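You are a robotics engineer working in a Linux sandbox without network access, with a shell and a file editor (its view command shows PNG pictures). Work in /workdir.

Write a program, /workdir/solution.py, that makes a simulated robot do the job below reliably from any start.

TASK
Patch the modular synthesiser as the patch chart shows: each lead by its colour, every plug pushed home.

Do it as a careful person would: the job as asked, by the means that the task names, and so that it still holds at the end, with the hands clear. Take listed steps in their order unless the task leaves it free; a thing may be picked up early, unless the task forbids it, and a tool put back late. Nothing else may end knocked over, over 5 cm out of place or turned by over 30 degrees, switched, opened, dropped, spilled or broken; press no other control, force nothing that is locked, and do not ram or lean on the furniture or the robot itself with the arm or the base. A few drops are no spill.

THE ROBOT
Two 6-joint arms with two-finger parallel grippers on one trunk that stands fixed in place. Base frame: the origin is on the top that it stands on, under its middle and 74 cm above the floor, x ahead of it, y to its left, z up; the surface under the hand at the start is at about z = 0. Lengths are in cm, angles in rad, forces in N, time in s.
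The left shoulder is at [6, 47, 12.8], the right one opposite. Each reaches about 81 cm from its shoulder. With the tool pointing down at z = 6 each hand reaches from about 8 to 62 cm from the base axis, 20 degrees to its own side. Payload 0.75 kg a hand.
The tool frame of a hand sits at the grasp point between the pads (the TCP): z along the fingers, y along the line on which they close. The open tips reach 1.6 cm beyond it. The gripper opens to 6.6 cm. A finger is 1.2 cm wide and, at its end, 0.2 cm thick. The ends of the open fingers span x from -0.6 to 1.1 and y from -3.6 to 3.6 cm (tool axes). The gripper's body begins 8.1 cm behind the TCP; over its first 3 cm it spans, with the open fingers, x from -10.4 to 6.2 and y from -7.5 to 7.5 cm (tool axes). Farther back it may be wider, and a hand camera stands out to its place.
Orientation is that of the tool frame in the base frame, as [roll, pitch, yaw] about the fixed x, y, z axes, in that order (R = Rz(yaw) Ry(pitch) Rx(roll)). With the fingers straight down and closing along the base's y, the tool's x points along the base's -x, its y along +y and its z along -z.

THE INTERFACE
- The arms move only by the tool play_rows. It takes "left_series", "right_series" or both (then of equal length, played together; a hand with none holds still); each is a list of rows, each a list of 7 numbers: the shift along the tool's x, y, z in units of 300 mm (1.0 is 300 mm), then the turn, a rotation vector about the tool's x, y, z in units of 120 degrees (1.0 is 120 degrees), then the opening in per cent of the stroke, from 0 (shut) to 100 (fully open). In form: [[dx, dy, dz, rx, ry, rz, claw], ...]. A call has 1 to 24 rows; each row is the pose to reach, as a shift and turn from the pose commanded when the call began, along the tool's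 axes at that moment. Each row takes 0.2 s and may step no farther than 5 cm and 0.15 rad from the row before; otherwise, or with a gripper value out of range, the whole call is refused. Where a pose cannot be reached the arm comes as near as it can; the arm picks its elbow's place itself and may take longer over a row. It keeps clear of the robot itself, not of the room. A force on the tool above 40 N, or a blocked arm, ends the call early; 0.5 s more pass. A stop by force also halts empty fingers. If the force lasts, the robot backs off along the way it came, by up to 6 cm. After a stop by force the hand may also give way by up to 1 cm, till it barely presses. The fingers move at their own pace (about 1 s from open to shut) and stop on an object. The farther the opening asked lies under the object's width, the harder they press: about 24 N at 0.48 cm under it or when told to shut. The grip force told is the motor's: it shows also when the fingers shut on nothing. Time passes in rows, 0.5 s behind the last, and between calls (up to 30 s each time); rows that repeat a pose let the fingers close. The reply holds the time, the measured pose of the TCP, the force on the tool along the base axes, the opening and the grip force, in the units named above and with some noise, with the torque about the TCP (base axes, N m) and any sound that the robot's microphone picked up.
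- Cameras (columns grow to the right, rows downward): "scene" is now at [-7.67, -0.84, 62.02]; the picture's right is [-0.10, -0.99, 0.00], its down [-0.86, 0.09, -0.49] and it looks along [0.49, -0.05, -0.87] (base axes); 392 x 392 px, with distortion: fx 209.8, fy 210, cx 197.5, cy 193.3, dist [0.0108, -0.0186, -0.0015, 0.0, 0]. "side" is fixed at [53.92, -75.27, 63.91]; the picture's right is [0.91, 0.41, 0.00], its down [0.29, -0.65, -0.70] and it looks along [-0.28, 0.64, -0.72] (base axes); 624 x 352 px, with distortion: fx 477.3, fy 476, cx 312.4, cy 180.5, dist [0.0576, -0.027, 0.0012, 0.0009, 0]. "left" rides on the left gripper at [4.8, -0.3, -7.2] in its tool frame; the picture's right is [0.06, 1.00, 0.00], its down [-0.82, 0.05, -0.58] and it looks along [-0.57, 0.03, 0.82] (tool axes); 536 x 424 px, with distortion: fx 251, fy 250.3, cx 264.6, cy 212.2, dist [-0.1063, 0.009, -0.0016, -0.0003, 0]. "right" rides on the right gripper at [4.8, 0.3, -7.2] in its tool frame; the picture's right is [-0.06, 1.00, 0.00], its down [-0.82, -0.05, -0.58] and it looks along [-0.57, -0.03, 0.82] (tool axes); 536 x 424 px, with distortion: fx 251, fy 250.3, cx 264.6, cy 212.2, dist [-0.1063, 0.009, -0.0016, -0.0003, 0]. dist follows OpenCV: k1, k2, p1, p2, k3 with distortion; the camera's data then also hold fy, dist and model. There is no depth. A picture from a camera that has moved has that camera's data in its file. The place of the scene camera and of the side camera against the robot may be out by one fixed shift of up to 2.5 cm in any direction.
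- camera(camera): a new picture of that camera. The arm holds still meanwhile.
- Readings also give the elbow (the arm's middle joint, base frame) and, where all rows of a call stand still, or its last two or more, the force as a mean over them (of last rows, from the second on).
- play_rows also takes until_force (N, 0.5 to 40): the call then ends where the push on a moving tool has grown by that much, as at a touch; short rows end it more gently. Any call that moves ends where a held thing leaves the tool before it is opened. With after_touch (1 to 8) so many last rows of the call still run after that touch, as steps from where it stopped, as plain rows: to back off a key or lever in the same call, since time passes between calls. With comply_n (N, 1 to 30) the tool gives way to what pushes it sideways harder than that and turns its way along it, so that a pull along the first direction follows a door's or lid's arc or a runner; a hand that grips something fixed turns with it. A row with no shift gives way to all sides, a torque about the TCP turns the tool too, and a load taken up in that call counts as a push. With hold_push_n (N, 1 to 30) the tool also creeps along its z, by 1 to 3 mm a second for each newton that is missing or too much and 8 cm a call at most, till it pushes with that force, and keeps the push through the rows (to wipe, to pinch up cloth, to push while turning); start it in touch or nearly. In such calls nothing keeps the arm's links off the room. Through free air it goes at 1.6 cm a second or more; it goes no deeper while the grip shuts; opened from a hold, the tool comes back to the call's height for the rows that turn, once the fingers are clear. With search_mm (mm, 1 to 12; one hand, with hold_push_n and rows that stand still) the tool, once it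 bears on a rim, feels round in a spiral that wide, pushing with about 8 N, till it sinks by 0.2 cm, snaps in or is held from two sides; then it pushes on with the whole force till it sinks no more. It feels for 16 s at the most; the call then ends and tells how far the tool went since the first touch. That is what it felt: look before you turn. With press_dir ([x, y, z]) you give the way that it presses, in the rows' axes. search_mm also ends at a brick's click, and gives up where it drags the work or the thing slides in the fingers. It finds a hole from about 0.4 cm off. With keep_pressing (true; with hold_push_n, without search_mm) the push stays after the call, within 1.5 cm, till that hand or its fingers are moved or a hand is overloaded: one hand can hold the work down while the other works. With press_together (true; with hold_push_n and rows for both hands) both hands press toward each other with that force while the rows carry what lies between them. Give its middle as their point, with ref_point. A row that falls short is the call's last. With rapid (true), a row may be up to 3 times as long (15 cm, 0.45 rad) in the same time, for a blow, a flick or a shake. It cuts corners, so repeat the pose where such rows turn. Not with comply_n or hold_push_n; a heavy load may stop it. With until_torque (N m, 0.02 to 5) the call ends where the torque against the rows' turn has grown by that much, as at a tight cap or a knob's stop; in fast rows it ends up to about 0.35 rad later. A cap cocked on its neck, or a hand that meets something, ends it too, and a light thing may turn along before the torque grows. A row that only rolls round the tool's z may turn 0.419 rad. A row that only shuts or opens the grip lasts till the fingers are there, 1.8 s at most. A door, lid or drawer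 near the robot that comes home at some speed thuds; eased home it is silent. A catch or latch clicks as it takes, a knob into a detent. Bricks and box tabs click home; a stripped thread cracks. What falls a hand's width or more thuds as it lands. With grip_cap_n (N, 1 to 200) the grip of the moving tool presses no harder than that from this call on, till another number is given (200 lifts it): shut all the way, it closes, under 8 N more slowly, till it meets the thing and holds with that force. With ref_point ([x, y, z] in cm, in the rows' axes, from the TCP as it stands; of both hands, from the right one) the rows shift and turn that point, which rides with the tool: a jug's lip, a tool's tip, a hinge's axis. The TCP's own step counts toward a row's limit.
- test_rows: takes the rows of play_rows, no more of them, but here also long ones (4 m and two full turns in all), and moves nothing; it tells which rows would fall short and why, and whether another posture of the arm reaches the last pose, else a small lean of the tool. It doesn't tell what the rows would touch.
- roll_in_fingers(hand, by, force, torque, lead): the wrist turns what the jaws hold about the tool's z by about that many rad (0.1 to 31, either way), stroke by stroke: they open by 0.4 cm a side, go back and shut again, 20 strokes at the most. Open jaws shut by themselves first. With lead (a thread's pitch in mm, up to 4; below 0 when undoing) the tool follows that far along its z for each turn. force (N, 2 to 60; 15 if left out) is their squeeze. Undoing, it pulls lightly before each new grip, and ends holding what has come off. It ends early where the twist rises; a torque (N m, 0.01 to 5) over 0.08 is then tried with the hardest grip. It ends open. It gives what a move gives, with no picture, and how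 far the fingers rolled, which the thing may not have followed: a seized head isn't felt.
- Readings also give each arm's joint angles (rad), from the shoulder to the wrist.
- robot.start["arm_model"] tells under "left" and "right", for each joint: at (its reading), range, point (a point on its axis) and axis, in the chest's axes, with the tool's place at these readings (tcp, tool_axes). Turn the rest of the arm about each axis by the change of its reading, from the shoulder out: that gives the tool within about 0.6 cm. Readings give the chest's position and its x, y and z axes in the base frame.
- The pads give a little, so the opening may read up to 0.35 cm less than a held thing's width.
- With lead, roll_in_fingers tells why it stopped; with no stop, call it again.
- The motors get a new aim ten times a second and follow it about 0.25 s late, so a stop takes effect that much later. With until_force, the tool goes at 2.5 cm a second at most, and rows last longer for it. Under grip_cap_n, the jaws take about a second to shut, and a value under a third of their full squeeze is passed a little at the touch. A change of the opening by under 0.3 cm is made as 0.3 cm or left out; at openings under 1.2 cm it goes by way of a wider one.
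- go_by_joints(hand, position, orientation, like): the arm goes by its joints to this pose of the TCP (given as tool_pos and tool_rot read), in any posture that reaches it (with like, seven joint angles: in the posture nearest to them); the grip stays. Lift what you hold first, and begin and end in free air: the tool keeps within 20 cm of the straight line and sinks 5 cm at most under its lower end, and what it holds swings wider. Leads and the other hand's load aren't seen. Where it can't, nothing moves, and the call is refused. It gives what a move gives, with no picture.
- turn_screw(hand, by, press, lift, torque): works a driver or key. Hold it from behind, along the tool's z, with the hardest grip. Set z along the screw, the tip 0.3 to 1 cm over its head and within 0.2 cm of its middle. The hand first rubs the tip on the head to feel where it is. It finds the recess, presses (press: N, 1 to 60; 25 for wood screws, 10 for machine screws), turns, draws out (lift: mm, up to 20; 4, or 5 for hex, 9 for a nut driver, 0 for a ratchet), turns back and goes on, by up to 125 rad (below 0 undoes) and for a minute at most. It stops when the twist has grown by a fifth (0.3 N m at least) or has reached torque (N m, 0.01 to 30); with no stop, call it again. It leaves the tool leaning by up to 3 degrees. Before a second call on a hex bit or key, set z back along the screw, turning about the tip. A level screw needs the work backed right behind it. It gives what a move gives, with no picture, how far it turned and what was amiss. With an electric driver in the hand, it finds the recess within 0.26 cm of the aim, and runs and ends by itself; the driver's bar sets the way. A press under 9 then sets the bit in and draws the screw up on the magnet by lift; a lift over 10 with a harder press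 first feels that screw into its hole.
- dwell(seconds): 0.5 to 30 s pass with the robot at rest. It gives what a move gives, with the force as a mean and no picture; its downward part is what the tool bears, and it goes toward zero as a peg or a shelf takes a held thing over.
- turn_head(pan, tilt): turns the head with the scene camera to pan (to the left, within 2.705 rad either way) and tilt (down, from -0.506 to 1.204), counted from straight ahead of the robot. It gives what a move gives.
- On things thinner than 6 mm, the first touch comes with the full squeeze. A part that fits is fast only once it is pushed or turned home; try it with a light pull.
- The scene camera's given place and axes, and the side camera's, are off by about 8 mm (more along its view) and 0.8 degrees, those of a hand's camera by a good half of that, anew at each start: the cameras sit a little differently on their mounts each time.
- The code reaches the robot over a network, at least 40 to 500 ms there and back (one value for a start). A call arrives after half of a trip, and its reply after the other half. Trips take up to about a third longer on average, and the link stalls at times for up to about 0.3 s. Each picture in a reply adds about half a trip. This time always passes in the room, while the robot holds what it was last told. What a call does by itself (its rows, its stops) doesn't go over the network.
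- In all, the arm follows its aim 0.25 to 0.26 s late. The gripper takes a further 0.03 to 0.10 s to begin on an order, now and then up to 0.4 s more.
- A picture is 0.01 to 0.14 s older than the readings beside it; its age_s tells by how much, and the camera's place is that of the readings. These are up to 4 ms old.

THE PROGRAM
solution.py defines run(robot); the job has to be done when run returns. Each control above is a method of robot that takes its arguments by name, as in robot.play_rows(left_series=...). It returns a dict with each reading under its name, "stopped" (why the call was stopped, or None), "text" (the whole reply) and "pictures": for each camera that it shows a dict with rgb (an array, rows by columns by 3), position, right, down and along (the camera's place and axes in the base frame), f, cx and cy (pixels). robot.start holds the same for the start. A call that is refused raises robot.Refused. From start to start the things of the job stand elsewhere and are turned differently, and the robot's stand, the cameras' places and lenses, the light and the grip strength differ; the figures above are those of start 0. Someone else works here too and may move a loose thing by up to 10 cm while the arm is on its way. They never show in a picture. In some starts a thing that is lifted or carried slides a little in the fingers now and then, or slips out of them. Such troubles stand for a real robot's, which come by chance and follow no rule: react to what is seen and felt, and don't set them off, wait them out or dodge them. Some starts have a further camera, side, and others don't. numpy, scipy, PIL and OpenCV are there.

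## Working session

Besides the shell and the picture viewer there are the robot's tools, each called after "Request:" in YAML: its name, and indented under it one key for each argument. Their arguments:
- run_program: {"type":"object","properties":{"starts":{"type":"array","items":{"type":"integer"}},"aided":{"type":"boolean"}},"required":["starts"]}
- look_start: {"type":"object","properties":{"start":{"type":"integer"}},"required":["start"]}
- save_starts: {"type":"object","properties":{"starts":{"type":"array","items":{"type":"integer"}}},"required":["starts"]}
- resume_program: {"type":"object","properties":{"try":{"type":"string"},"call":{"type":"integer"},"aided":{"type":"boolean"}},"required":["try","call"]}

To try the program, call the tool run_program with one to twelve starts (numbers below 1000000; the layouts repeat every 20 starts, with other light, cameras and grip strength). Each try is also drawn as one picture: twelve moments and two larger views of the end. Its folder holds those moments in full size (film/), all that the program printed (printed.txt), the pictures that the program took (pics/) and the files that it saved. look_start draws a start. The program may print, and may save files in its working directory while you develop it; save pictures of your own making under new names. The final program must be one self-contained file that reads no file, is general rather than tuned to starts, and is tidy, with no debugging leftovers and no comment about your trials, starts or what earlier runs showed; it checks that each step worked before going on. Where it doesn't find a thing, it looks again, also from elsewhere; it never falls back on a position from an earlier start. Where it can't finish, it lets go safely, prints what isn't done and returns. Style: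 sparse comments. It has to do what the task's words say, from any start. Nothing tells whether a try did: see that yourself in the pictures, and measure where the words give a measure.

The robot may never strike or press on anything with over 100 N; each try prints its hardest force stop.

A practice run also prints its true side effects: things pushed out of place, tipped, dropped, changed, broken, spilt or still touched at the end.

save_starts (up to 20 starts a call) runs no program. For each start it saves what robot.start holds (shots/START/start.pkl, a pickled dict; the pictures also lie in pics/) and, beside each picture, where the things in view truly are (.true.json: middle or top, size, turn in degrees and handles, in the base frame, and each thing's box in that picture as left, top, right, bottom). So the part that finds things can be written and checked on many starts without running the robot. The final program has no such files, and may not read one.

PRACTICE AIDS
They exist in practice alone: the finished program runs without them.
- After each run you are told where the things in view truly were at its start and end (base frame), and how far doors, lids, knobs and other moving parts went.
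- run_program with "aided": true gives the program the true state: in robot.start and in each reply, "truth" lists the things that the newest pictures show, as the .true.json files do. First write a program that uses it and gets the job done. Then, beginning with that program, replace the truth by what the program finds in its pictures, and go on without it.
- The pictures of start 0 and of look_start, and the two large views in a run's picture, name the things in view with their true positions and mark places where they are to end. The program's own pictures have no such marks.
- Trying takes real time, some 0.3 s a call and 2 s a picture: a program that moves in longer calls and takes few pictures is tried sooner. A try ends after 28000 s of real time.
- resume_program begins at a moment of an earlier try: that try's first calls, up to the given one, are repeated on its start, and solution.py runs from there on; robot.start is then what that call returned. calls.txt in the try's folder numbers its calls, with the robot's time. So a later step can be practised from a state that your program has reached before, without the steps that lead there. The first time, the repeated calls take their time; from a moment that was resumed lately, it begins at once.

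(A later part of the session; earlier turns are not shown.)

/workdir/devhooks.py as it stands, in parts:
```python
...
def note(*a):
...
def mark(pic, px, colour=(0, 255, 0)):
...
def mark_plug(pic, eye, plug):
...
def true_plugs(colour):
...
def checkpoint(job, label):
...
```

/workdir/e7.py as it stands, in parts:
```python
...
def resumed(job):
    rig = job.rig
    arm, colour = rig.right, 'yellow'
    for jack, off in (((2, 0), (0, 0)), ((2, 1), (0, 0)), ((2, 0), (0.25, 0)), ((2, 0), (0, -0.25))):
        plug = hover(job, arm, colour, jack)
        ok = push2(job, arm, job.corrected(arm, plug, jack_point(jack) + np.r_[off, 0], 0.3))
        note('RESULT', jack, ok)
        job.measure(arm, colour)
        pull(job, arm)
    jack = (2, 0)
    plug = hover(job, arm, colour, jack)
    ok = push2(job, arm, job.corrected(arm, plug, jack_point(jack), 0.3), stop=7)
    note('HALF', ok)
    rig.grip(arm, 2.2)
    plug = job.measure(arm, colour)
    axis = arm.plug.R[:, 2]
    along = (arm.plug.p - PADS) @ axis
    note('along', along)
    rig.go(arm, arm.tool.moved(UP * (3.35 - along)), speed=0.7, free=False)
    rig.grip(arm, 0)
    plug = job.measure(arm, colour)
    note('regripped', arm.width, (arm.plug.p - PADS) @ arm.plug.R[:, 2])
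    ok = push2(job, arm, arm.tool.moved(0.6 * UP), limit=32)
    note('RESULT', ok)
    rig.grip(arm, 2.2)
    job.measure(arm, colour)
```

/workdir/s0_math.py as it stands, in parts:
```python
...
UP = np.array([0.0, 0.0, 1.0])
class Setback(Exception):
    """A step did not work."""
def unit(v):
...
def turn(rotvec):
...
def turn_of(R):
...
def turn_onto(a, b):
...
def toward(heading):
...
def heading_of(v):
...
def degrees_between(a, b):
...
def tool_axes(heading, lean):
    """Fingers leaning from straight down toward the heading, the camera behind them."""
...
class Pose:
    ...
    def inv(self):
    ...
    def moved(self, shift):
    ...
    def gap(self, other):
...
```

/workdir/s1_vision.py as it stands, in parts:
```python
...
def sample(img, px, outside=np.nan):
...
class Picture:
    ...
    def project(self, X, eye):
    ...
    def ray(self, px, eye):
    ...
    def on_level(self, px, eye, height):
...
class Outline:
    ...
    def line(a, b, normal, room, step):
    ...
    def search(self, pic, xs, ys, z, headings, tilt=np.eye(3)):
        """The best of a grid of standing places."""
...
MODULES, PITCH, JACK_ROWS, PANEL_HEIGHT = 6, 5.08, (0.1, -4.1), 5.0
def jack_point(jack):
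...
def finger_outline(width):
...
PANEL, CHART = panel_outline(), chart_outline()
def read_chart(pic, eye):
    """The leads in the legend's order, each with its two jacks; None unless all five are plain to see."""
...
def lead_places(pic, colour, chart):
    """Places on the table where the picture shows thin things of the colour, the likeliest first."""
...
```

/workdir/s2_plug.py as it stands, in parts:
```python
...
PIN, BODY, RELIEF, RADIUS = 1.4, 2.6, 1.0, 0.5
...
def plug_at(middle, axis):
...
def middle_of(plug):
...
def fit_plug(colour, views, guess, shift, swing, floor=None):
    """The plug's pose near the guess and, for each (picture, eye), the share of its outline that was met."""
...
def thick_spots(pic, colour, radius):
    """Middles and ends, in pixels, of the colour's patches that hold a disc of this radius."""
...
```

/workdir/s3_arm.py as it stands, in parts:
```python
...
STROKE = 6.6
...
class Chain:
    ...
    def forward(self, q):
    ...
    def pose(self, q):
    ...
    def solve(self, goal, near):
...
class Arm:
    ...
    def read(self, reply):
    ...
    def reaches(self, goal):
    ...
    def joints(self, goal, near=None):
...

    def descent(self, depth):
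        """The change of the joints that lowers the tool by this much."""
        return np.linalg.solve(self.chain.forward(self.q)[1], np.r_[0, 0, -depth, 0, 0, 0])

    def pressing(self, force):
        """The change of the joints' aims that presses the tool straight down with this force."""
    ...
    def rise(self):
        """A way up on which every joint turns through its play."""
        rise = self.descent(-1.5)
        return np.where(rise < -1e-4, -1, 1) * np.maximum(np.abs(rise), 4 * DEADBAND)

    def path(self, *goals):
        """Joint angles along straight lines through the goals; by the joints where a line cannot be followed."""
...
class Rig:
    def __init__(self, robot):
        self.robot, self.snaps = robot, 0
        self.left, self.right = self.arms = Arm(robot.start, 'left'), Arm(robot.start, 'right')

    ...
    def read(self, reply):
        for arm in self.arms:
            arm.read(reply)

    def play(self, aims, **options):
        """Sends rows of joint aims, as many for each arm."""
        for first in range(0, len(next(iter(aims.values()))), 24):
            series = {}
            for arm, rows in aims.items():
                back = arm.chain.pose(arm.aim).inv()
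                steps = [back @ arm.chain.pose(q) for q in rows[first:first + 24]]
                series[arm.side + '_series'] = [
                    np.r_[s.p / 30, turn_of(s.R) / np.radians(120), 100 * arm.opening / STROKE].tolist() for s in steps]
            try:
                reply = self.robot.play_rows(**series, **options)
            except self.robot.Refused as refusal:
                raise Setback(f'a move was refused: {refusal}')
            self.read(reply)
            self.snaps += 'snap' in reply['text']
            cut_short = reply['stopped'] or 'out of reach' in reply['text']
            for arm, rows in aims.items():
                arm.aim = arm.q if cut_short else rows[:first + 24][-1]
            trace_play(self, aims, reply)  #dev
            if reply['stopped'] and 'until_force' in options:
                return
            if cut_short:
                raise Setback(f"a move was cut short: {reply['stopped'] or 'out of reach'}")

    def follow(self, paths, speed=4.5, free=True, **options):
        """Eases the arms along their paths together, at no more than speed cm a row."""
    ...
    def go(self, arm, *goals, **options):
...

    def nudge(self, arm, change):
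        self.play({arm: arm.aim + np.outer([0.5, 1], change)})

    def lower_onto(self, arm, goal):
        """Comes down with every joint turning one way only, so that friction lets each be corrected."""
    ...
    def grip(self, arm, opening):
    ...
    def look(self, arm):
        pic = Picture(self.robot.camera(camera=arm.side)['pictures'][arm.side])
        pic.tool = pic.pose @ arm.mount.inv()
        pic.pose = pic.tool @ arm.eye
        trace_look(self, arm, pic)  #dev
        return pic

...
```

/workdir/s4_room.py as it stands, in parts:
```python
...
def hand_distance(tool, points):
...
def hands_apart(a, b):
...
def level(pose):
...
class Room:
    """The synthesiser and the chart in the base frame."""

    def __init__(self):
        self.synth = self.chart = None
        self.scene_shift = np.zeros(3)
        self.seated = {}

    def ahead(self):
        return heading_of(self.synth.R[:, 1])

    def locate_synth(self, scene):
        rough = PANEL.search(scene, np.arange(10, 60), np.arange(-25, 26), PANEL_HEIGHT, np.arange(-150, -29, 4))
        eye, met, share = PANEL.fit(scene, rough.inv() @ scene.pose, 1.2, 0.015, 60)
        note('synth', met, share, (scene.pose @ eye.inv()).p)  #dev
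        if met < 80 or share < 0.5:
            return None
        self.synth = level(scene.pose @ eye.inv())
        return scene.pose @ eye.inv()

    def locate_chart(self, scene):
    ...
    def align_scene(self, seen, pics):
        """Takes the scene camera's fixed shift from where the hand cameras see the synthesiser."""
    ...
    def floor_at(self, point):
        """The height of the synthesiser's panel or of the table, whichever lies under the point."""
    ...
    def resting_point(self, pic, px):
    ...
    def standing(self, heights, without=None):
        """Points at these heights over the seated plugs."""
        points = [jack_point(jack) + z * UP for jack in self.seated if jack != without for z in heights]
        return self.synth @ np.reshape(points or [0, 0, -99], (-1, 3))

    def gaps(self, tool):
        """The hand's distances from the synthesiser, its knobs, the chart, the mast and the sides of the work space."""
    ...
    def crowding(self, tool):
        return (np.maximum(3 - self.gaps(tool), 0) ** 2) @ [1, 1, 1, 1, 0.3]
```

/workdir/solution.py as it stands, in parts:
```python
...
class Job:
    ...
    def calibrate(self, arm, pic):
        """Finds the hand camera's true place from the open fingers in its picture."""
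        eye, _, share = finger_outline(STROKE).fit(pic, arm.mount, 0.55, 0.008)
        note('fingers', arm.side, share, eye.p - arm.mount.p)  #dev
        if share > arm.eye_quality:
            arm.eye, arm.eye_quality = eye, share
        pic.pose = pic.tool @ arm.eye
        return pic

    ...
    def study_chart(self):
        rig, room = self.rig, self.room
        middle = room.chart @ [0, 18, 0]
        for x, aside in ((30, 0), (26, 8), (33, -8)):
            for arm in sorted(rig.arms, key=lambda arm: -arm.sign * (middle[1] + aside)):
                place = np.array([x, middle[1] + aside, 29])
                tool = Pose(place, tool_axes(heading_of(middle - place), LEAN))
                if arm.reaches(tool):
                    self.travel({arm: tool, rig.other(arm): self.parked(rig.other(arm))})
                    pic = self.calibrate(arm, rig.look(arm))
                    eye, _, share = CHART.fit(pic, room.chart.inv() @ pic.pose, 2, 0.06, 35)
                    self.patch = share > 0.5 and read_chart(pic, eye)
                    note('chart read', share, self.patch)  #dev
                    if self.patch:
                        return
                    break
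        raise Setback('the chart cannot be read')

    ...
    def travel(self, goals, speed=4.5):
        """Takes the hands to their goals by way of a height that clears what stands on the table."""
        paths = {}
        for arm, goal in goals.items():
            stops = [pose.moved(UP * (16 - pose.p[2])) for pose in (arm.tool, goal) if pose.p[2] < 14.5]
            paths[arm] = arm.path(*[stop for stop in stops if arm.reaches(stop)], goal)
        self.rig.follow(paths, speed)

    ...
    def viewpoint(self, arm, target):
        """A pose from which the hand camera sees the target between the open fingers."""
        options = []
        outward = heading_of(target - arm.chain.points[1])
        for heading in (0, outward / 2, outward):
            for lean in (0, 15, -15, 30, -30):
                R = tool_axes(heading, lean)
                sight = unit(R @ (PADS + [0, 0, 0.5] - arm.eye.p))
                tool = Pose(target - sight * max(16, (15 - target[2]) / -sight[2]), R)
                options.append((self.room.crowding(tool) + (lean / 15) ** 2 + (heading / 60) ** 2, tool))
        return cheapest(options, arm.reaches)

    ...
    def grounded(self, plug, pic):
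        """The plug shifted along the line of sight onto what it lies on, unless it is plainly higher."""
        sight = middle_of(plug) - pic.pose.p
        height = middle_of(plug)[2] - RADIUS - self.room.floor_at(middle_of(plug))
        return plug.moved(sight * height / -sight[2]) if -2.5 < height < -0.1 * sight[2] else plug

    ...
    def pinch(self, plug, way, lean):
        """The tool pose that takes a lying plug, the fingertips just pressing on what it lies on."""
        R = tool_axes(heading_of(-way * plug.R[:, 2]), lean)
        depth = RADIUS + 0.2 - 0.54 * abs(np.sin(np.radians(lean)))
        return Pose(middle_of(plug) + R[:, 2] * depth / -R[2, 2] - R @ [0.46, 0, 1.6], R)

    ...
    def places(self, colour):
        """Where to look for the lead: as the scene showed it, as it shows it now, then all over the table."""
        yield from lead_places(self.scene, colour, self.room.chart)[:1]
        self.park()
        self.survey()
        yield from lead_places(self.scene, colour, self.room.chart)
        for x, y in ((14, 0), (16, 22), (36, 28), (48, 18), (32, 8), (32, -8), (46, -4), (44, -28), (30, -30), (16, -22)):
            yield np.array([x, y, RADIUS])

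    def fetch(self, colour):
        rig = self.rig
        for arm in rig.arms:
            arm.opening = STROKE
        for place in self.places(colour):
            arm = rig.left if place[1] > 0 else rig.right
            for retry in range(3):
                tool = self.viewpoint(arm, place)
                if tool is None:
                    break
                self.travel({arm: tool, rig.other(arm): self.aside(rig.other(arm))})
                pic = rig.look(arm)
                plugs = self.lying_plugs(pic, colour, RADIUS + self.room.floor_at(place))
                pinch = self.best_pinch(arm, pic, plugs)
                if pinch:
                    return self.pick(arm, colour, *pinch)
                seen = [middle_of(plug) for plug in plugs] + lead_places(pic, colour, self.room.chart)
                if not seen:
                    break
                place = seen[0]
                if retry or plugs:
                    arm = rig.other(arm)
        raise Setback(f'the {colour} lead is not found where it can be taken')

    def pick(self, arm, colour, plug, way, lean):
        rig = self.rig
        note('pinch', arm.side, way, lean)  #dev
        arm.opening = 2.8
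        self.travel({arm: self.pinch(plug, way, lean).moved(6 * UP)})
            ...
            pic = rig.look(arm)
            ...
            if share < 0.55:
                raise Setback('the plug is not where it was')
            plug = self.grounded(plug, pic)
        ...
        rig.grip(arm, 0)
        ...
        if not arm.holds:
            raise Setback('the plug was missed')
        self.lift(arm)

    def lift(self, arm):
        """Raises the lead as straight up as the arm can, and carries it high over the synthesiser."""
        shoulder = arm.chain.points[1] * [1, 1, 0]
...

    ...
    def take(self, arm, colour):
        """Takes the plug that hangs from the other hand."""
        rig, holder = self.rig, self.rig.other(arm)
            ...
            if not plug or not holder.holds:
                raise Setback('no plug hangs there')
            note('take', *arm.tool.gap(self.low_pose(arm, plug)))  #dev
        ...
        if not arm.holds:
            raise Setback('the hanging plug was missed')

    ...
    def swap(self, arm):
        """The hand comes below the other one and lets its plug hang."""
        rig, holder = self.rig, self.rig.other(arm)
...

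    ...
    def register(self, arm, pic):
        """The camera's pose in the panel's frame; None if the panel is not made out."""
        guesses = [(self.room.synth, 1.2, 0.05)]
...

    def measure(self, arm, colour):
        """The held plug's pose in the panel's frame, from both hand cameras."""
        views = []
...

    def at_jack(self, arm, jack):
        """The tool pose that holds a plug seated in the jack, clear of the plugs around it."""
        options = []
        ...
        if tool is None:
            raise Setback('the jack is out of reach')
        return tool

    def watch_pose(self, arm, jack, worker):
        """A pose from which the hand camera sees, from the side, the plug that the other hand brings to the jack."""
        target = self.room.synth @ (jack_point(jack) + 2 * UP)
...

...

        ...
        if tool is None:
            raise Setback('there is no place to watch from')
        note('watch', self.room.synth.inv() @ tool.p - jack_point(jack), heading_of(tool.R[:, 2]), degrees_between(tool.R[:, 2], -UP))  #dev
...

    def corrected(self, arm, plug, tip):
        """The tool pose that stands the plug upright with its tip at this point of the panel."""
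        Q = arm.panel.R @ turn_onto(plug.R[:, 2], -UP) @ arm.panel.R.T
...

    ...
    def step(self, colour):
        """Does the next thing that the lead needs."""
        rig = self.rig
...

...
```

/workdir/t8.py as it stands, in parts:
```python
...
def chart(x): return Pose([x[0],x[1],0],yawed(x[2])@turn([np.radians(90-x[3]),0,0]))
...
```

```bash
cd /workdir && mkdir -p old && cp s5_job.py old/s5_v1.py && cp s3_arm.py old/s3_v1.py && cp s4_room.py old/s4_v1.py && python3 - <<'E'
import re
s=open('s3_arm.py').read()
s=s.replace("self.robot, self.snaps = robot, 0","self.robot, self.snaps, self.pops = robot, 0, 0")
s=s.replace("""            self.snaps += 'snap' in reply['text']
""","")
s=s.replace("""        for arm in self.arms:
            arm.read(reply)
""","""        for arm in self.arms:
            arm.read(reply)
        heard = ' '.join(line for line in reply['text'].splitlines() if line.startswith('heard'))
        self.snaps, self.pops = self.snaps + ('snap' in heard), self.pops + ('pop' in heard)
""")
s=s.replace('''    def descent(self, depth):
        """The change of the joints that lowers the tool by this much."""
        return np.linalg.solve(self.chain.forward(self.q)[1], np.r_[0, 0, -depth, 0, 0, 0])
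''','''    def shifting(self, shift):
        """The change of the joints that shifts the tool by this much."""
        return np.linalg.solve(self.chain.forward(self.q)[1], np.r_[shift, 0, 0, 0])
''')
s=s.replace("rise = self.descent(-1.5)","rise = self.shifting(1.5 * UP)")
s=s.replace('''    def nudge(self, arm, change):
        self.play({arm: arm.aim + np.outer([0.5, 1], change)})
''','''    def move(self, goals, speed=3.5):
        self.follow({arm: arm.path(goal) for arm, goal in goals.items()}, speed)

    def nudge(self, arm, change):
        self.play({arm: arm.aim + np.outer([0.5, 1], change)})

    def relax(self, arm):
        self.nudge(arm, arm.q + arm.sag - arm.aim)

    def stir(self, arm, radius):
        """Circles the aim sideways, as one wiggles a plug that sticks."""
        circle = radius * toward(np.arange(0, 421, 60)) * np.c_[[0.6, 1, 1, 1, 1, 1, 1, 0]]
        self.play({arm: [arm.aim + arm.shifting(shift) for shift in circle]})
''')
s=s.replace('''        pic = Picture(self.robot.camera(camera=arm.side)['pictures'][arm.side])
''','''        reply = self.robot.camera(camera=arm.side)
        self.read(reply)
        pic = Picture(reply['pictures'][arm.side])
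''')
open('s3_arm.py','w').write(s)

s=open('s4_room.py').read()
s=s.replace('''        self.seated = {}
''','''        self.plugs, self.home = {}, set()
''')
s=s.replace('''    """The synthesiser and the chart in the base frame."""''','''    """The synthesiser and the chart in the base frame; the plugs that stand in jacks, and those of them that are home."""''')
s=s.replace('''    def locate_synth(self, scene):
        rough = PANEL.search(scene, np.arange(10, 60), np.arange(-25, 26), PANEL_HEIGHT, np.arange(-150, -29, 4))
        eye, met, share = PANEL.fit(scene, rough.inv() @ scene.pose, 1.2, 0.015, 60)
        note('synth', met, share, (scene.pose @ eye.inv()).p)  #dev
        if met < 80 or share < 0.5:
            return None
        self.synth = level(scene.pose @ eye.inv())
        return scene.pose @ eye.inv()
''','''    def locate_synth(self, pic, swing=0.015):
        rough = PANEL.search(pic, np.arange(10, 60), np.arange(-25, 26), PANEL_HEIGHT, np.arange(-150, -29, 4))
        eye, met, share = PANEL.fit(pic, rough.inv() @ pic.pose, 1.2, swing, np.linalg.norm(rough.p - pic.pose.p))
        note('synth', met, share, (pic.pose @ eye.inv()).p)  #dev
        if met < 80 or share < 0.5:
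            return None
        self.synth = level(pic.pose @ eye.inv())
        return pic.pose @ eye.inv()
''')
s=s.replace('''        points = [jack_point(jack) + z * UP for jack in self.seated if jack != without for z in heights]
        return self.synth @ np.reshape(points or [0, 0, -99], (-1, 3))
''','''        points = [jack_point(jack) + z * UP for jack in self.plugs if jack != without for z in heights]
        return self.synth @ np.reshape(points or [0, 0, -99], (-1, 3))

    def cables(self):
        """Points along the seated plugs and the arches between them."""
        tops = [(3 * jack_point(a) + jack_point(b)) / 4 + 11 * UP for a in self.plugs for b in self.plugs
                if a != b and self.plugs[a] == self.plugs[b]]
        return np.r_[self.standing((3, 6, 9)), self.synth @ np.reshape(tops, (-1, 3))]
''')
s=s.replace('''        return (np.maximum(3 - self.gaps(tool), 0) ** 2) @ [1, 1, 1, 1, 0.3]''','''        gaps = np.r_[self.gaps(tool), hand_distance(tool, self.cables())]
        return (np.maximum(3 - gaps, 0) ** 2) @ [1, 1, 1, 1, 0.3, 0.5]''')
open('s4_room.py','w').write(s)
E
cat > s5_job.py <<'E'


# ---------------------------------------------------------------- the job

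LEAN = 50
UPRIGHT_AXIS = np.array([np.sin(np.radians(LEAN)), 0, np.cos(np.radians(LEAN))])
PADS = np.array([0.4, 0, 0.6])
GRIP_FROM_FACE = 1.75
HANDOVER = np.array([17.0, 0.0, 21.5])
OVER_CABLES = 22
PATIENCE = 12


def cheapest(options, possible=lambda choice: True):
    return next((choice for _, choice in sorted(options, key=lambda option: option[0]) if possible(choice)), None)


def between_pads(plug):
    """A plug's pose in the tool frame once the fingers have shut on it."""
    axis = unit(plug.R[:, 2] * [1, 0, 1])
    return plug_at(plug @ [0, 0, -GRIP_FROM_FACE] * [1, 0, 1] + axis * (GRIP_FROM_FACE - BODY / 2), axis)


def grip_angle(arm):
    return np.degrees(np.arctan2(arm.plug.R[0, 2], arm.plug.R[2, 2]))


def backed(tool, back, up=0.0):
    return tool.moved(up * UP - back * tool.R[:, 2])


class Job:
    def __init__(self, robot):
        self.rig, self.room = Rig(robot), Room()
        self.patch = self.scene = None
        self.pinched = []

    # ------------------------------------------------------------ getting to know the place

    def calibrate(self, arm, pic):
        """Finds the hand camera's true place from the open fingers in its picture."""
        eye, _, share = finger_outline(STROKE).fit(pic, arm.mount, 0.55, 0.008)
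        note('fingers', arm.side, share, eye.p - arm.mount.p)  #dev
        if share > arm.eye_quality:
            arm.eye, arm.eye_quality = eye, share
        pic.pose = pic.tool @ arm.eye
        return pic

    def survey(self):
        self.scene = self.rig.survey()
        self.scene.pose = self.scene.pose.moved(self.room.scene_shift)
        seen = self.room.locate_synth(self.scene)
        self.room.locate_chart(self.scene)
        return seen

    def prepare(self):
        rig, room = self.rig, self.room
        pics = [self.calibrate(arm, rig.look(arm)) for arm in rig.arms]
        self.park()
        for pan, tilt in ((0, 0.95), (0.25, 0.85), (-0.25, 0.85), (0, 1.05)):
            seen = self.survey()
            if seen and room.chart:
                room.align_scene(seen, pics)
                self.survey()
                return self.study_chart()
            rig.robot.turn_head(pan=pan, tilt=tilt)
        raise Setback('the synthesiser or its chart is not found')

    def study_chart(self):
        rig, room = self.rig, self.room
        middle = room.chart @ [0, 18, 0]
        for x, aside in ((30, 0), (26, 8), (33, -8), (22, -4), (35, 5)):
            for arm in sorted(rig.arms, key=lambda arm: -arm.sign * (middle[1] + aside)):
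                place = np.array([x, middle[1] + aside, 29])
                tool = Pose(place, tool_axes(heading_of(middle - place), 55))
                if arm.reaches(tool):
                    self.travel({arm: tool, rig.other(arm): self.parked(rig.other(arm))})
                    pic = self.calibrate(arm, rig.look(arm))
                    eye, _, share = CHART.fit(pic, room.chart.inv() @ pic.pose, 2, 0.06, 35)
                    self.patch = share > 0.5 and read_chart(pic, eye)
                    note('chart read', share, self.patch)  #dev
                    if self.patch:
                        return
                    break
        raise Setback('the chart cannot be read')

    # ------------------------------------------------------------ moving about

    def travel(self, goals, speed=4.5):
        """Takes the hands to their goals by way of a height that clears what stands on the table."""
        paths = {}
        for arm, goal in goals.items():
            ends = [[backed(end, 4), backed(end, 4, OVER_CABLES - backed(end, 4).p[2])] if backed(end, 4).p[2] < OVER_CABLES else []
                    for end in (arm.tool, goal)]
            stops = ends[0] + ends[1][::-1] if np.linalg.norm((goal.p - arm.tool.p)[:2]) > 8 else []
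            paths[arm] = arm.path(*filter(arm.reaches, stops), goal)
        self.rig.follow(paths, speed)

    def parked(self, arm):
        return Pose([37, 38 * arm.sign, 26], tool_axes(0, 0))

    def park(self):
        self.travel({arm: self.parked(arm) for arm in self.rig.arms})

    def aside(self, arm, place):
        """Where the hand waits while the other one works at the place."""
        if place[1] * arm.sign > -14:
            return self.parked(arm)
        return Pose([21, 17 * arm.sign, 27], tool_axes(-50 * arm.sign, 5))

    def viewpoint(self, arm, target):
        """A pose from which the hand camera sees the target between the open fingers."""
        options = []
        outward = heading_of(target - arm.chain.points[1])
        for heading in (0, outward / 2, outward):
            for lean in (0, 15, -15, 30, -30):
                R = tool_axes(heading, lean)
                sight = unit(R @ (PADS + [0, 0, 0.5] - arm.eye.p))
                tool = Pose(target - sight * max(16, (15 - target[2]) / -sight[2]), R)
                options.append((self.room.crowding(tool) + (lean / 15) ** 2 + (heading / 60) ** 2, tool))
        return cheapest(options, arm.reaches)

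    # ------------------------------------------------------------ picking a lead up

    def grounded(self, plug, pic):
        """The plug shifted along the line of sight onto what it lies on, unless it is plainly higher."""
        sight = middle_of(plug) - pic.pose.p
        height = middle_of(plug)[2] - RADIUS - self.room.floor_at(middle_of(plug))
        return plug.moved(sight * height / -sight[2]) if -2.5 < height < -0.1 * sight[2] else plug

    def lying_plugs(self, pic, colour, height):
        found = []
        radius = 0.3 * pic.data['f'] * -pic.pose.R[2, 2] / (pic.pose.p[2] - height)
        for middle, end in thick_spots(pic, colour, radius)[:5]:
            middle = self.room.resting_point(pic, middle)
            along = pic.on_level(end, pic.pose, middle[2]) - middle
            fits = [fit_plug(colour, [(pic, pic.pose)], plug_at(middle, way * along), 0.8, 0.12) for way in (1, -1)]
            plug, (share,) = max(fits, key=lambda fit: fit[1])
            mark_plug(pic, pic.pose, plug)  #dev
            note('lying', middle_of(plug), plug.R[:, 2], [fit[1] for fit in fits])  #dev
            if share > 0.6:
                found.append((self.grounded(plug, pic), share))
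        return found

    def pinch(self, plug, way, lean):
        """The tool pose that takes a lying plug, the fingertips just pressing on what it lies on."""
        R = tool_axes(heading_of(-way * plug.R[:, 2]), lean)
        depth = RADIUS + 0.2 - 0.54 * abs(np.sin(np.radians(lean)))
        return Pose(middle_of(plug) + R[:, 2] * depth / -R[2, 2] - R @ [0.46, 0, 1.6], R)

    def best_pinch(self, arm, pic, plugs):
        options = []
        landing = np.array([(x, y, 0.3) for x in (-0.7, 0, 0.7) for y in (-1.7, -1.35, -1, 1, 1.35, 1.7)])
        for plug, share in plugs:
            beside = Pose(middle_of(plug), tool_axes(heading_of(plug.R[:, 2]), 0)) @ landing
            clutter = (sample(pic.vivid, pic.project(beside, pic.pose), 0) > 0.5).mean()
            tried = sum(np.linalg.norm(middle_of(plug) - place) < 2 for place in self.pinched)
            for way in (1, -1):
                for lean in (0, 10, -10, 20, -20, 30, -30):
                    tool = self.pinch(plug, way, lean)
                    if self.room.gaps(tool)[:4].min() > 0 and hand_distance(tool, self.room.standing((1, 3))) > 0.8:
                        cost = 12 * clutter + 6 * tried - 10 * share + (lean / 18) ** 2 + 8 * (way < 0)
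                        options.append((self.room.crowding(tool) + cost, (plug, way, lean)))
        return cheapest(options, lambda pinch: all(arm.reaches(self.pinch(*pinch).moved(up * UP)) for up in (0, 7)))

    def places(self, colour):
        """Where to look for the lead: as the scene showed it, as it shows it now, then all over the table."""
        if not self.pinched:
            yield from lead_places(self.scene, colour, self.room.chart)[:1]
        self.park()
        self.survey()
        yield from lead_places(self.scene, colour, self.room.chart)
        for x, y in ((14, 0), (16, 22), (36, 28), (48, 18), (32, 8), (32, -8), (46, -4), (44, -28), (30, -30), (16, -22)):
            yield np.array([x, y, RADIUS])

    def fetch(self, colour):
        rig = self.rig
        for arm in rig.arms:
            arm.opening = STROKE
        for place in self.places(colour):
            arm = rig.left if place[1] > 0 else rig.right
            for retry in range(3):
                tool = self.viewpoint(arm, place)
                if tool is None:
                    break
                self.travel({arm: tool, rig.other(arm): self.aside(rig.other(arm), place)})
                pic = rig.look(arm)
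                plugs = self.lying_plugs(pic, colour, RADIUS + self.room.floor_at(place))
                pinch = self.best_pinch(arm, pic, plugs)
                if pinch:
                    return self.pick(arm, colour, *pinch)
                seen = [middle_of(plug) for plug, _ in plugs] + lead_places(pic, colour, self.room.chart)
                if not seen:
                    break
                place = seen[0]
                if retry or plugs:
                    arm = rig.other(arm)
        raise Setback(f'the {colour} lead is not found where it can be taken')

    def pick(self, arm, colour, plug, way, lean):
        rig = self.rig
        note('pinch', arm.side, way, lean)  #dev
        self.pinched.append(middle_of(plug))
        arm.opening = 2.8
        self.travel({arm: self.pinch(plug, way, lean).moved(6 * UP)})
        for height, options in ((2.2, {}), (0, {'until_force': 15, 'free': False})):
            pic = rig.look(arm)
            plug, (share,) = fit_plug(colour, [(pic, pic.pose)], plug, 0.8, 0.08)
            mark_plug(pic, pic.pose, plug)  #dev
            note('closer', middle_of(plug), plug.R[:, 2], share)  #dev
            if share < 0.55:
                raise Setback('the plug is not where it was')
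            plug = self.grounded(plug, pic)
            rig.go(arm, self.pinch(plug, way, lean).moved(height * UP), speed=1.5, **options)
        rig.grip(arm, 0)
        note('pinched', arm.width, arm.force, arm.tool.p - self.pinch(plug, way, lean).p)  #dev
        arm.plug, arm.upright = arm.tool.inv() @ plug, False
        if not 0.5 < arm.width < 1.1:
            rig.grip(arm, 2.8)
        rig.go(arm, arm.tool.moved(6 * UP), speed=2, free=False)
        if not arm.holds:
            raise Setback('the plug was missed')
        self.lift(arm)

    def lift(self, arm):
        """Raises the lead as straight up as the arm can, and carries it high over the synthesiser."""
        shoulder = arm.chain.points[1] * [1, 1, 0]
        outward = arm.tool.p * [1, 1, 0] - shoulder
        reach = np.clip(np.linalg.norm(outward), 39, 47)
        bearings = np.linspace(heading_of(outward), heading_of(HANDOVER - shoulder), 4)[:3]
        self.rig.go(arm, *[Pose(shoulder + reach * toward(bearing) + 43.5 * UP, tool_axes(bearing, 35)) for bearing in bearings], speed=4)

    def put_down(self):
        """Lays what the hands hold on the table in front of the synthesiser."""
        rig = self.rig
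        holders = [arm for arm in rig.arms if arm.holds]
        if len(holders) == 2:
            self.come_abreast()
            rig.move({arm: Pose([12, 6.5 * arm.sign, 5], tool_axes(-75 * arm.sign, 25)) for arm in holders}, 2)
        elif holders and holders[0].tool.p[2] > OVER_CABLES:
            arm, = holders
            self.travel({arm: self.high_pose(arm), rig.other(arm): self.parked(rig.other(arm))})
            rig.go(arm, *[Pose([14, y * arm.sign, z], tool_axes(-80 * arm.sign, 15)) for y, z in ((4, 20), (13, 4))], speed=2)
        for arm in holders:
            self.let_go(arm)

    # ------------------------------------------------------------ from hand to hand

    def high_pose(self, arm):
        """The tool pose from which the lead's other plug hangs at the hand-over place."""
        angle, heading = grip_angle(arm), -95 * arm.sign
        above, lean = (np.interp(abs(angle), [LEAN, 90], span) for span in ([16.5, 20.5], [14, 30]))
        return Pose(HANDOVER + above * UP - 5.7 * (angle > 0) * toward(heading), tool_axes(heading, lean))

    def low_pose(self, arm, plug, back=0.0):
        """The tool pose that takes a hanging plug, or stands back from it; rolled, so that its bracket passes the cable."""
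        ahead = toward(-48 * arm.sign)
        slant = np.clip(np.degrees(np.arctan2(plug.R[:, 2] @ ahead, -plug.R[2, 2])), -8, 18)
        R = turn(0.33 * arm.sign * ahead) @ tool_axes(heading_of(ahead), LEAN + slant)
        return Pose(plug @ [0, 0, -GRIP_FROM_FACE] - R @ PADS - back * ahead, R)

    def hanging_plug(self, pic, colour, expected):
        found = []
        distance = np.linalg.norm(expected - pic.pose.p)
        for spot in thick_spots(pic, colour, 0.27 * pic.data['f'] / (distance + 4))[:4]:
            middle, end = (pic.pose.p + distance * pic.ray(px, pic.pose) for px in spot)
            if np.linalg.norm(middle - expected) < 10:
                guess = plug_at(middle, (end - middle) * np.sign(middle[2] - end[2]))
                plug, (share,) = fit_plug(colour, [(pic, pic.pose)], guess, 2, 0.12)
                if share > 0.55:
                    mark_plug(pic, pic.pose, plug)  #dev
                    note('hanging', middle_of(plug), plug.R[:, 2], share, true_plugs(colour))  #dev
                    found.append((-share, plug))
        return cheapest(found)

    def take(self, arm, colour):
        """Takes the plug that hangs from the other hand."""
        rig, holder = self.rig, self.rig.other(arm)
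        arm.opening = STROKE
        for offset in ([0, 0, 0], [2, -2 * arm.sign, 3], [0, 2 * arm.sign, -3]):
            expected = HANDOVER + offset
            self.travel({holder: self.high_pose(holder), arm: self.low_pose(arm, plug_at(expected, -UP), 7)}, speed=3.5)
            plug = holder.holds and self.hanging_plug(rig.look(arm), colour, expected)
            if plug or not holder.holds:
                break
        for lower in (0, 0.6):
            arm.opening = 3.2
            for back in (3, 0, 0, 0):
                if not plug or not holder.holds:
                    raise Setback('no plug hangs there')
                goal = self.low_pose(arm, plug, back).moved(-lower * UP)
                note('take', *arm.tool.gap(goal), hands_apart(goal, holder.tool))  #dev
                if hands_apart(goal, holder.tool) < 1:
                    raise Setback('the plug hangs too near the other hand')
                rig.go(arm, goal, speed=2)
                plug = self.hanging_plug(rig.look(arm), colour, middle_of(plug))
                if plug and arm.tool.gap(self.low_pose(arm, plug).moved(-lower * UP))[0] < 0.35:
                    break
            if not plug:
                break
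            rig.grip(arm, 0)
            arm.plug, arm.upright = between_pads(arm.tool.inv() @ plug), True
            note('taken', arm.width, arm.plug.p, grip_angle(arm))  #dev
            if arm.width > 0.7:
                return
            rig.grip(arm, 3.2)
        raise Setback('the hanging plug was missed')

    def abreast(self, arm, height):
        return Pose([HANDOVER[0] + 1, 7.5 * arm.sign, np.clip(height, 25, 36)], tool_axes(-55 * arm.sign, 33))

    def come_abreast(self):
        """The hands that hold a lead draw apart, and then come level."""
        self.rig.move({arm: self.abreast(arm, arm.tool.p[2]) for arm in self.rig.arms})
        self.rig.move({arm: self.abreast(arm, 28) for arm in self.rig.arms})

    def swap(self, arm):
        """The hand comes below the other one and lets its plug hang."""
        rig, holder = self.rig, self.rig.other(arm)
        goals = {arm: Pose(HANDOVER + [0, 2 * arm.sign, 2.5], tool_axes(-48 * arm.sign, 55)), holder: self.high_pose(holder)}
        rig.move({hand: self.abreast(hand, hand.tool.p[2]) for hand in rig.arms})
        rig.move({hand: self.abreast(hand, goal.p[2]) for hand, goal in goals.items()})
        rig.move(goals)
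        if holder.holds:
            rig.grip(arm, STROKE)

    # ------------------------------------------------------------ seeing the panel

    def register(self, arm, pic):
        """The camera's pose in the panel's frame; None if the panel is not made out."""
        synth = self.room.synth
        guesses = [(synth.moved(ahead * synth.R[:, 1]), 1.2, 0.05) for ahead in (0, -2, 2)]
        if arm.panel is not None:
            shift, angle = arm.panel_from.gap(pic.tool)
            guesses.insert(0, (arm.panel, min(0.15 + 0.05 * shift + angle, 1.0), min(0.012 + 0.05 * angle + 0.001 * shift, 0.04)))
        fits = []
        for panel, shift, swing in guesses:
            eye, met, share = PANEL.fit(pic, panel.inv() @ pic.pose, shift, swing)
            note('panel', arm.side, met, share, (pic.pose @ eye.inv()).p)  #dev
            if met > 70 and share > 0.42:
                fits.append((-met, eye))
                if share > 0.55:
                    break
        eye = cheapest(fits)
        if eye is not None:
            mark(pic, pic.project(PANEL.P, eye))  #dev
            arm.panel, arm.panel_from = pic.pose @ eye.inv(), pic.tool
        return eye

    def view(self, arm):
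        """A picture of the panel with the camera's pose in its frame, or None."""
        pic = self.rig.look(arm)
        eye = self.register(arm, pic)
        return eye and (pic, eye)

    def measure(self, arm, colour):
        """The held plug's pose in the panel's frame, from both hand cameras."""
        own = self.view(arm)
        if not own:
            raise Setback('the panel is not made out')
        views = [view for view in (own, self.view(self.rig.other(arm))) if view]
        tool = own[1] @ arm.eye.inv()
        for shift, swing in ((0.25, 0.1), (0.7, 0.2)):
            plug, shares = fit_plug(colour, views, tool @ arm.plug, shift, swing, floor=0.1)
            for pic, eye in views: mark_plug(pic, eye, plug)  #dev
            held = tool.inv() @ plug
            note('plug', shares, 'in hand', held.p, held.R[:, 2], 'face', plug.p, 'axis', plug.R[:2, 2], true_plugs(colour))  #dev
            if shares[0] > 0.4:
                arm.plug = held
                return plug
        arm.upright = False
        raise Setback('the held plug is not made out')

    def proud_by(self, views, colour, jack):
        """How far the plug in the jack stands proud of the panel; None if no such plug is seen there."""
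        guess = plug_at(jack_point(jack) + UP * (BODY / 2 + 0.25), -UP)
        fits = [fit_plug(colour, [view], guess, [0.05, 0.05, 0.35], 0.03, floor=0.1) for view in views if view]
        for view, fit in zip(filter(None, views), fits): mark_plug(*view, fit[0])  #dev
        note('proud', colour, jack, [(round(fit[0].p[2], 2), round(fit[1][0], 2)) for fit in fits])  #dev
        return cheapest([(-share, plug.p[2]) for plug, (share,) in fits if share > 0.3])

    def overlook(self, arm, across, height):
        """A pose in front of the synthesiser from which the hand camera sees the jacks."""
        options = []
        for swing in (0, 15, 30, 45):
            heading = self.room.ahead() - swing * arm.sign
            place = self.room.synth @ [across, -2, height] - 10.5 * toward(heading)
            options.append((swing, Pose(place, tool_axes(heading, 42))))
        return cheapest(options, lambda tool: arm.reaches(tool) and self.room.gaps(tool).min() > 3)

    def inspect(self):
        """Looks at every plug that was put in, and strikes off those that are not home."""
        rig, room = self.rig, self.room
        views, heights = [], dict.fromkeys(room.plugs)
        for arm in rig.arms:
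            arm.opening = STROKE
        for arm, across, height in ((rig.left, -7, 11), (rig.right, 3, 11), (rig.left, -2, 14), (rig.right, 8, 14)):
            tool = self.overlook(arm, across, height)
            doubtful = [jack for jack, proud in heights.items() if proud is None or proud > 0.2]
            if tool and doubtful:
                self.travel({arm: tool, rig.other(arm): self.parked(rig.other(arm))})
                views.append(self.view(arm))
                heights.update({jack: self.proud_by(views, room.plugs[jack], jack) for jack in doubtful})
        for jack, proud in heights.items() if sum(map(bool, views)) > 1 else ():
            if proud is None or proud > 0.3:
                room.home.discard(jack)
            if proud is None:
                del room.plugs[jack]

    # ------------------------------------------------------------ plugging in

    def at_jack(self, arm, jack):
        """The tool pose that holds a plug seated in the jack, clear of the plugs around it."""
        options = []
        for swing in (0, 10, -10, 20, -20, 30, -30):
            R = tool_axes(self.room.ahead() / 2 - 20 * arm.sign + swing, LEAN)
            tool = Pose(self.room.synth @ jack_point(jack) - R @ (PADS + GRIP_FROM_FACE * UPRIGHT_AXIS), R)
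            tight = max(2 - hand_distance(tool, self.room.standing((1, 2, 3, 4), jack)), 0)
            options.append(((swing / 20) ** 2 + 5 * tight ** 2, tool))
        tool = cheapest(options, lambda tool: arm.reaches(tool) and arm.reaches(tool.moved(6 * UP)))
        if tool is None:
            raise Setback('the jack is out of reach')
        return tool

    def watch_pose(self, arm, jack, worker):
        """A pose from which the hand camera sees, from the side, the plug that the other hand brings to the jack."""
        target = self.room.synth @ (jack_point(jack) + 2 * UP)
        along = heading_of(worker.R[:, 2])
        cables, bodies = self.room.cables(), self.room.standing((1, 2, 3))
        options = []
        for heading in along - arm.sign * np.arange(20, 111, 15):
            for lean in (15, 25, 35, 45, 55):
                R = tool_axes(heading, lean)
                for sight in unit(np.array([[-0.35, -0.5, 1], [0.35, -0.5, 1]])) @ (R @ arm.eye.R).T:
                    across = abs(np.sin(np.radians(heading_of(sight) - along)))
                    before = bodies[(bodies - target) @ sight < 0] - target
                    hidden = np.linalg.norm(np.cross(before, sight), axis=1).min(initial=9) < 1.2
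                    for distance in (14, 17, 20, 23):
                        tool = Pose(target - distance * sight - R @ arm.eye.p, R)
                        if tool.p[2] > 13 and (np.linalg.norm(tool.p - worker.p) < 14 or not arm.holds):
                            tight = max(3 - min(hand_distance(tool.moved(-down * UP), cables) for down in (0, 2.5 * arm.holds)), 0)
                            blur = distance / (across + 0.01) / np.sqrt(np.linalg.norm(sight[:2]))
                            options.append((blur + 2 * tight ** 2 + 12 * hidden, tool))

        def possible(tool):
            apart = min(hands_apart(tool, pose) for pose in (worker, backed(worker, 0, 5), backed(worker, 5)))
            return apart > 2.5 and self.room.gaps(tool).min() > 2.5 and arm.reaches(tool)

        tool = cheapest(options, possible)
        if tool is None:
            raise Setback('there is no place to watch from')
        note('watch', self.room.synth.inv() @ tool.p - jack_point(jack), heading_of(tool.R[:, 2]), degrees_between(tool.R[:, 2], -UP))  #dev
        return tool

    def approach(self, arm, jack):
        """Brings the hand to where it sees the jack, and the other one to where it can watch."""
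        rig, other = self.rig, self.rig.other(arm)
        home = self.at_jack(arm, jack)
        goals = {arm: backed(home, 3.5, 2), other: self.watch_pose(other, jack, home)}
        if max(hand.tool.p[2] for hand in rig.arms) > 32 and other.holds:
            self.come_abreast()
        rig.follow({hand: hand.path(*filter(hand.reaches, [backed(goal, 4, 3)]), goal) for hand, goal in goals.items()}, 3.5)
        checkpoint(self, f'over {jack}')  #dev
        return home

    def corrected(self, arm, plug, tip, righting=1.0):
        """The tool pose that stands the plug upright with its tip at this point of the panel."""
        Q = turn(righting * arm.panel.R @ turn_of(turn_onto(plug.R[:, 2], -UP)))
        tool, point = arm.panel_from, arm.plug @ [0, 0, PIN]
        return Pose(tool @ point + self.room.synth.R @ (tip - plug @ [0, 0, PIN]) - Q @ tool.R @ point, Q @ tool.R)

    def hover(self, arm, colour, hole):
        """Stands the plug upright just over the hole, and returns its pose there."""
        plug = self.measure(arm, colour)
        for _ in range(3):
            if not 28 < grip_angle(arm) < 70 or (arm.plug.p - PADS) @ arm.plug.R[:, 2] < 0.9:
                arm.upright = False
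                raise Setback('the plug sits badly in the fingers')
            self.rig.lower_onto(arm, self.corrected(arm, plug, hole + 0.55 * UP))
            plug = self.measure(arm, colour)
            miss = plug @ [0, 0, PIN] - hole
            note('HOVER', miss, degrees_between(plug.R[:, 2], -UP), 'angle', grip_angle(arm))  #dev
            if np.linalg.norm(miss[:2]) < 0.25 and degrees_between(plug.R[:, 2], -UP) < 4:
                break
        return plug

    def push_home(self, arm, mouth):
        """Keeps the hand on the jack's axis, and pushes and stirs until the plug snaps in or will go no farther."""
        rig = self.rig
        snaps, rest = rig.snaps, arm.force[2]
        depth, gain, load, stirred = mouth.p[2] - arm.tool.p[2], 1.0, 0.0, False
        for _ in range(26):
            stirred = not stirred and gain < 0.1 and load > (4 if depth < 0.45 else 9)
            if depth < -0.15:
                onward = arm.shifting(-UP * (0.28 if np.linalg.norm((arm.tool.p - mouth.p)[:2]) < 0.13 else 0.1))
            else:
                onward = arm.shifting(-UP * (0.28 if depth < 0.2 else 0.4)) if gain > 0.12 else arm.pressing(3.5)
            if stirred:
                rig.stir(arm, 0.5)
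            else:
                rig.nudge(arm, arm.joints(mouth.moved(-depth * UP)) - arm.q + onward)
            depth, gain, load = mouth.p[2] - arm.tool.p[2], mouth.p[2] - arm.tool.p[2] - depth, arm.force[2] - rest
            note('stir' if stirred else 'push', arm.tool.p - mouth.p, arm.force, arm.width)  #dev
            if rig.snaps > snaps or not arm.holds or depth > 2.1 or load > (11 if depth < 0.45 else 25):
                break
        rig.relax(arm)
        return rig.snaps > snaps

    def let_go(self, arm):
        self.rig.grip(arm, 2.4)
        self.rig.go(arm, backed(arm.tool, 5), speed=3, free=False)

    def release(self, arm, colour, jack, snapped):
        """Lets go of a plug that is in the jack, and sees whether it is home."""
        room = self.room
        room.plugs[jack] = colour
        if snapped:
            room.home.add(jack)
        self.let_go(arm)
        proud = self.proud_by([self.view(arm)], colour, jack)
        if proud is None and not snapped:
            del room.plugs[jack]
            raise Setback('the plug is not in its jack')
        if proud is not None and proud > (0.3 if snapped else 0.15):
            room.home.discard(jack)
            raise Setback('the plug is not home')
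        room.home.add(jack)

    def insert(self, arm, colour, jack):
        hole = jack_point(jack)
        self.approach(arm, jack)
        for _ in range(3):
            snapped = self.push_home(arm, self.corrected(arm, self.hover(arm, colour, hole), hole, 0.3))
            if snapped or not arm.holds:
                return self.release(arm, colour, jack, snapped)
            tip = self.measure(arm, colour) @ [0, 0, PIN] - hole
            note('NO SNAP', tip)  #dev
            if tip[2] < -0.5 and np.linalg.norm(tip[:2]) < 0.35:
                return self.release(arm, colour, jack, False)
            self.rig.go(arm, backed(arm.tool, 0, 2), backed(arm.tool, 2, 3), speed=1, free=False)
        arm.upright = False
        raise Setback('the plug does not go in')

    def regrip(self, colour, jack):
        """Shuts a free hand on the plug that stands in the jack."""
        rig = self.rig
        arm = min(rig.arms, key=lambda arm: (arm.holds, arm.sign * (jack[0] - 2)))
        arm.opening = 2.6
        home = self.room.synth.inv() @ self.approach(arm, jack)
        for back in (2, 0):
            proud = self.proud_by([self.view(arm), self.view(rig.other(arm))], colour, jack)
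            if proud is None:
                del self.room.plugs[jack]
                self.room.home.discard(jack)
                raise Setback('the plug is not in its jack')
            rig.go(arm, backed(arm.panel @ home, back, proud), speed=1.5)
        rig.grip(arm, 0)
        arm.plug, arm.upright = plug_at(PADS + (GRIP_FROM_FACE - BODY / 2) * UPRIGHT_AXIS, UPRIGHT_AXIS), True
        note('regripped', arm.width)  #dev
        if arm.width < 0.6:
            self.let_go(arm)
            raise Setback('the standing plug was missed')
        return arm, proud

    def press(self, colour, jack):
        arm, proud = self.regrip(colour, jack)
        snapped = False
        try:
            snapped = self.push_home(arm, arm.tool.moved((PIN - proud) * UP))
        finally:
            self.release(arm, colour, jack, snapped)

    def unplug(self, colour, jack):
        rig = self.rig
        arm, _ = self.regrip(colour, jack)
        start, pops = arm.tool, rig.pops
        del self.room.plugs[jack]
        self.room.home.discard(jack)
        for _ in range(12):
            height = arm.tool.p[2] - start.p[2]
            if height > 1.6 or not arm.holds:
                break
            onward = arm.pressing(-4) if height < 0.5 else arm.shifting(0.6 * UP)
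            rig.nudge(arm, arm.joints(start.moved(height * UP)) - arm.q + onward)
            note('pull', arm.tool.p - start.p, arm.force, arm.width)  #dev
        rig.pops = pops
        rig.relax(arm)
        if height <= 1.6 or not arm.holds:
            return self.release(arm, colour, jack, False)
        rig.go(arm, backed(arm.tool, 0, 2), backed(arm.tool, 4, 4), speed=1.5)
        if not rig.other(arm).holds:
            self.travel({rig.other(arm): self.aside(rig.other(arm), [0, 20 * arm.sign])})
            self.lift(arm)

    # ------------------------------------------------------------ the whole job

    def done(self, colour):
        return self.room.home.issuperset(self.patch[colour])

    def step(self, colour, setbacks):
        """Does the next thing that the lead needs."""
        rig, room = self.rig, self.room
        jacks = sorted(self.patch[colour])
        filled = [jack for jack in jacks if jack in room.plugs]
        proud = [jack for jack in filled if jack not in room.home]
        holders = [arm for arm in rig.arms if arm.holds]
        if proud:
            self.press(colour, proud[0])
        elif filled and holders and holders[0].upright:
            self.insert(holders[0], colour, jacks[jacks[0] in filled])
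        elif filled:
            self.unplug(colour, filled[0])
        elif not holders:
            self.fetch(colour)
        elif len(holders) == 1:
            self.take(rig.other(holders[0]), colour)
        elif not all(arm.upright for arm in holders):
            self.swap(min(holders, key=lambda arm: arm.upright))
        else:
            arm, jack = min(zip(rig.arms, jacks), key=lambda pair: pair[1][1])
            self.insert(arm, colour, jack)

    def connect(self, colour):
        self.pinched = []
        setbacks = 0
        while not self.done(colour) and setbacks < PATIENCE:
            try:
                self.step(colour, setbacks)
            except Setback as setback:
                print(f'{colour} lead: {setback}')
                note('SETBACK', colour, setback)  #dev
                setbacks += 1
                if setbacks > DEV_PATIENCE: raise  #dev
            checkpoint(self, colour)  #dev

    def work(self):
        for colour in self.patch:
            self.connect(colour)
        self.inspect()
        self.park()


def run(robot):
    job = Job(robot)
    job.prepare()
    job.work()
E
echo 'DEV_PATIENCE = 3' >> devhooks.py; python3 build.py
```

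```text
1494 lines
```

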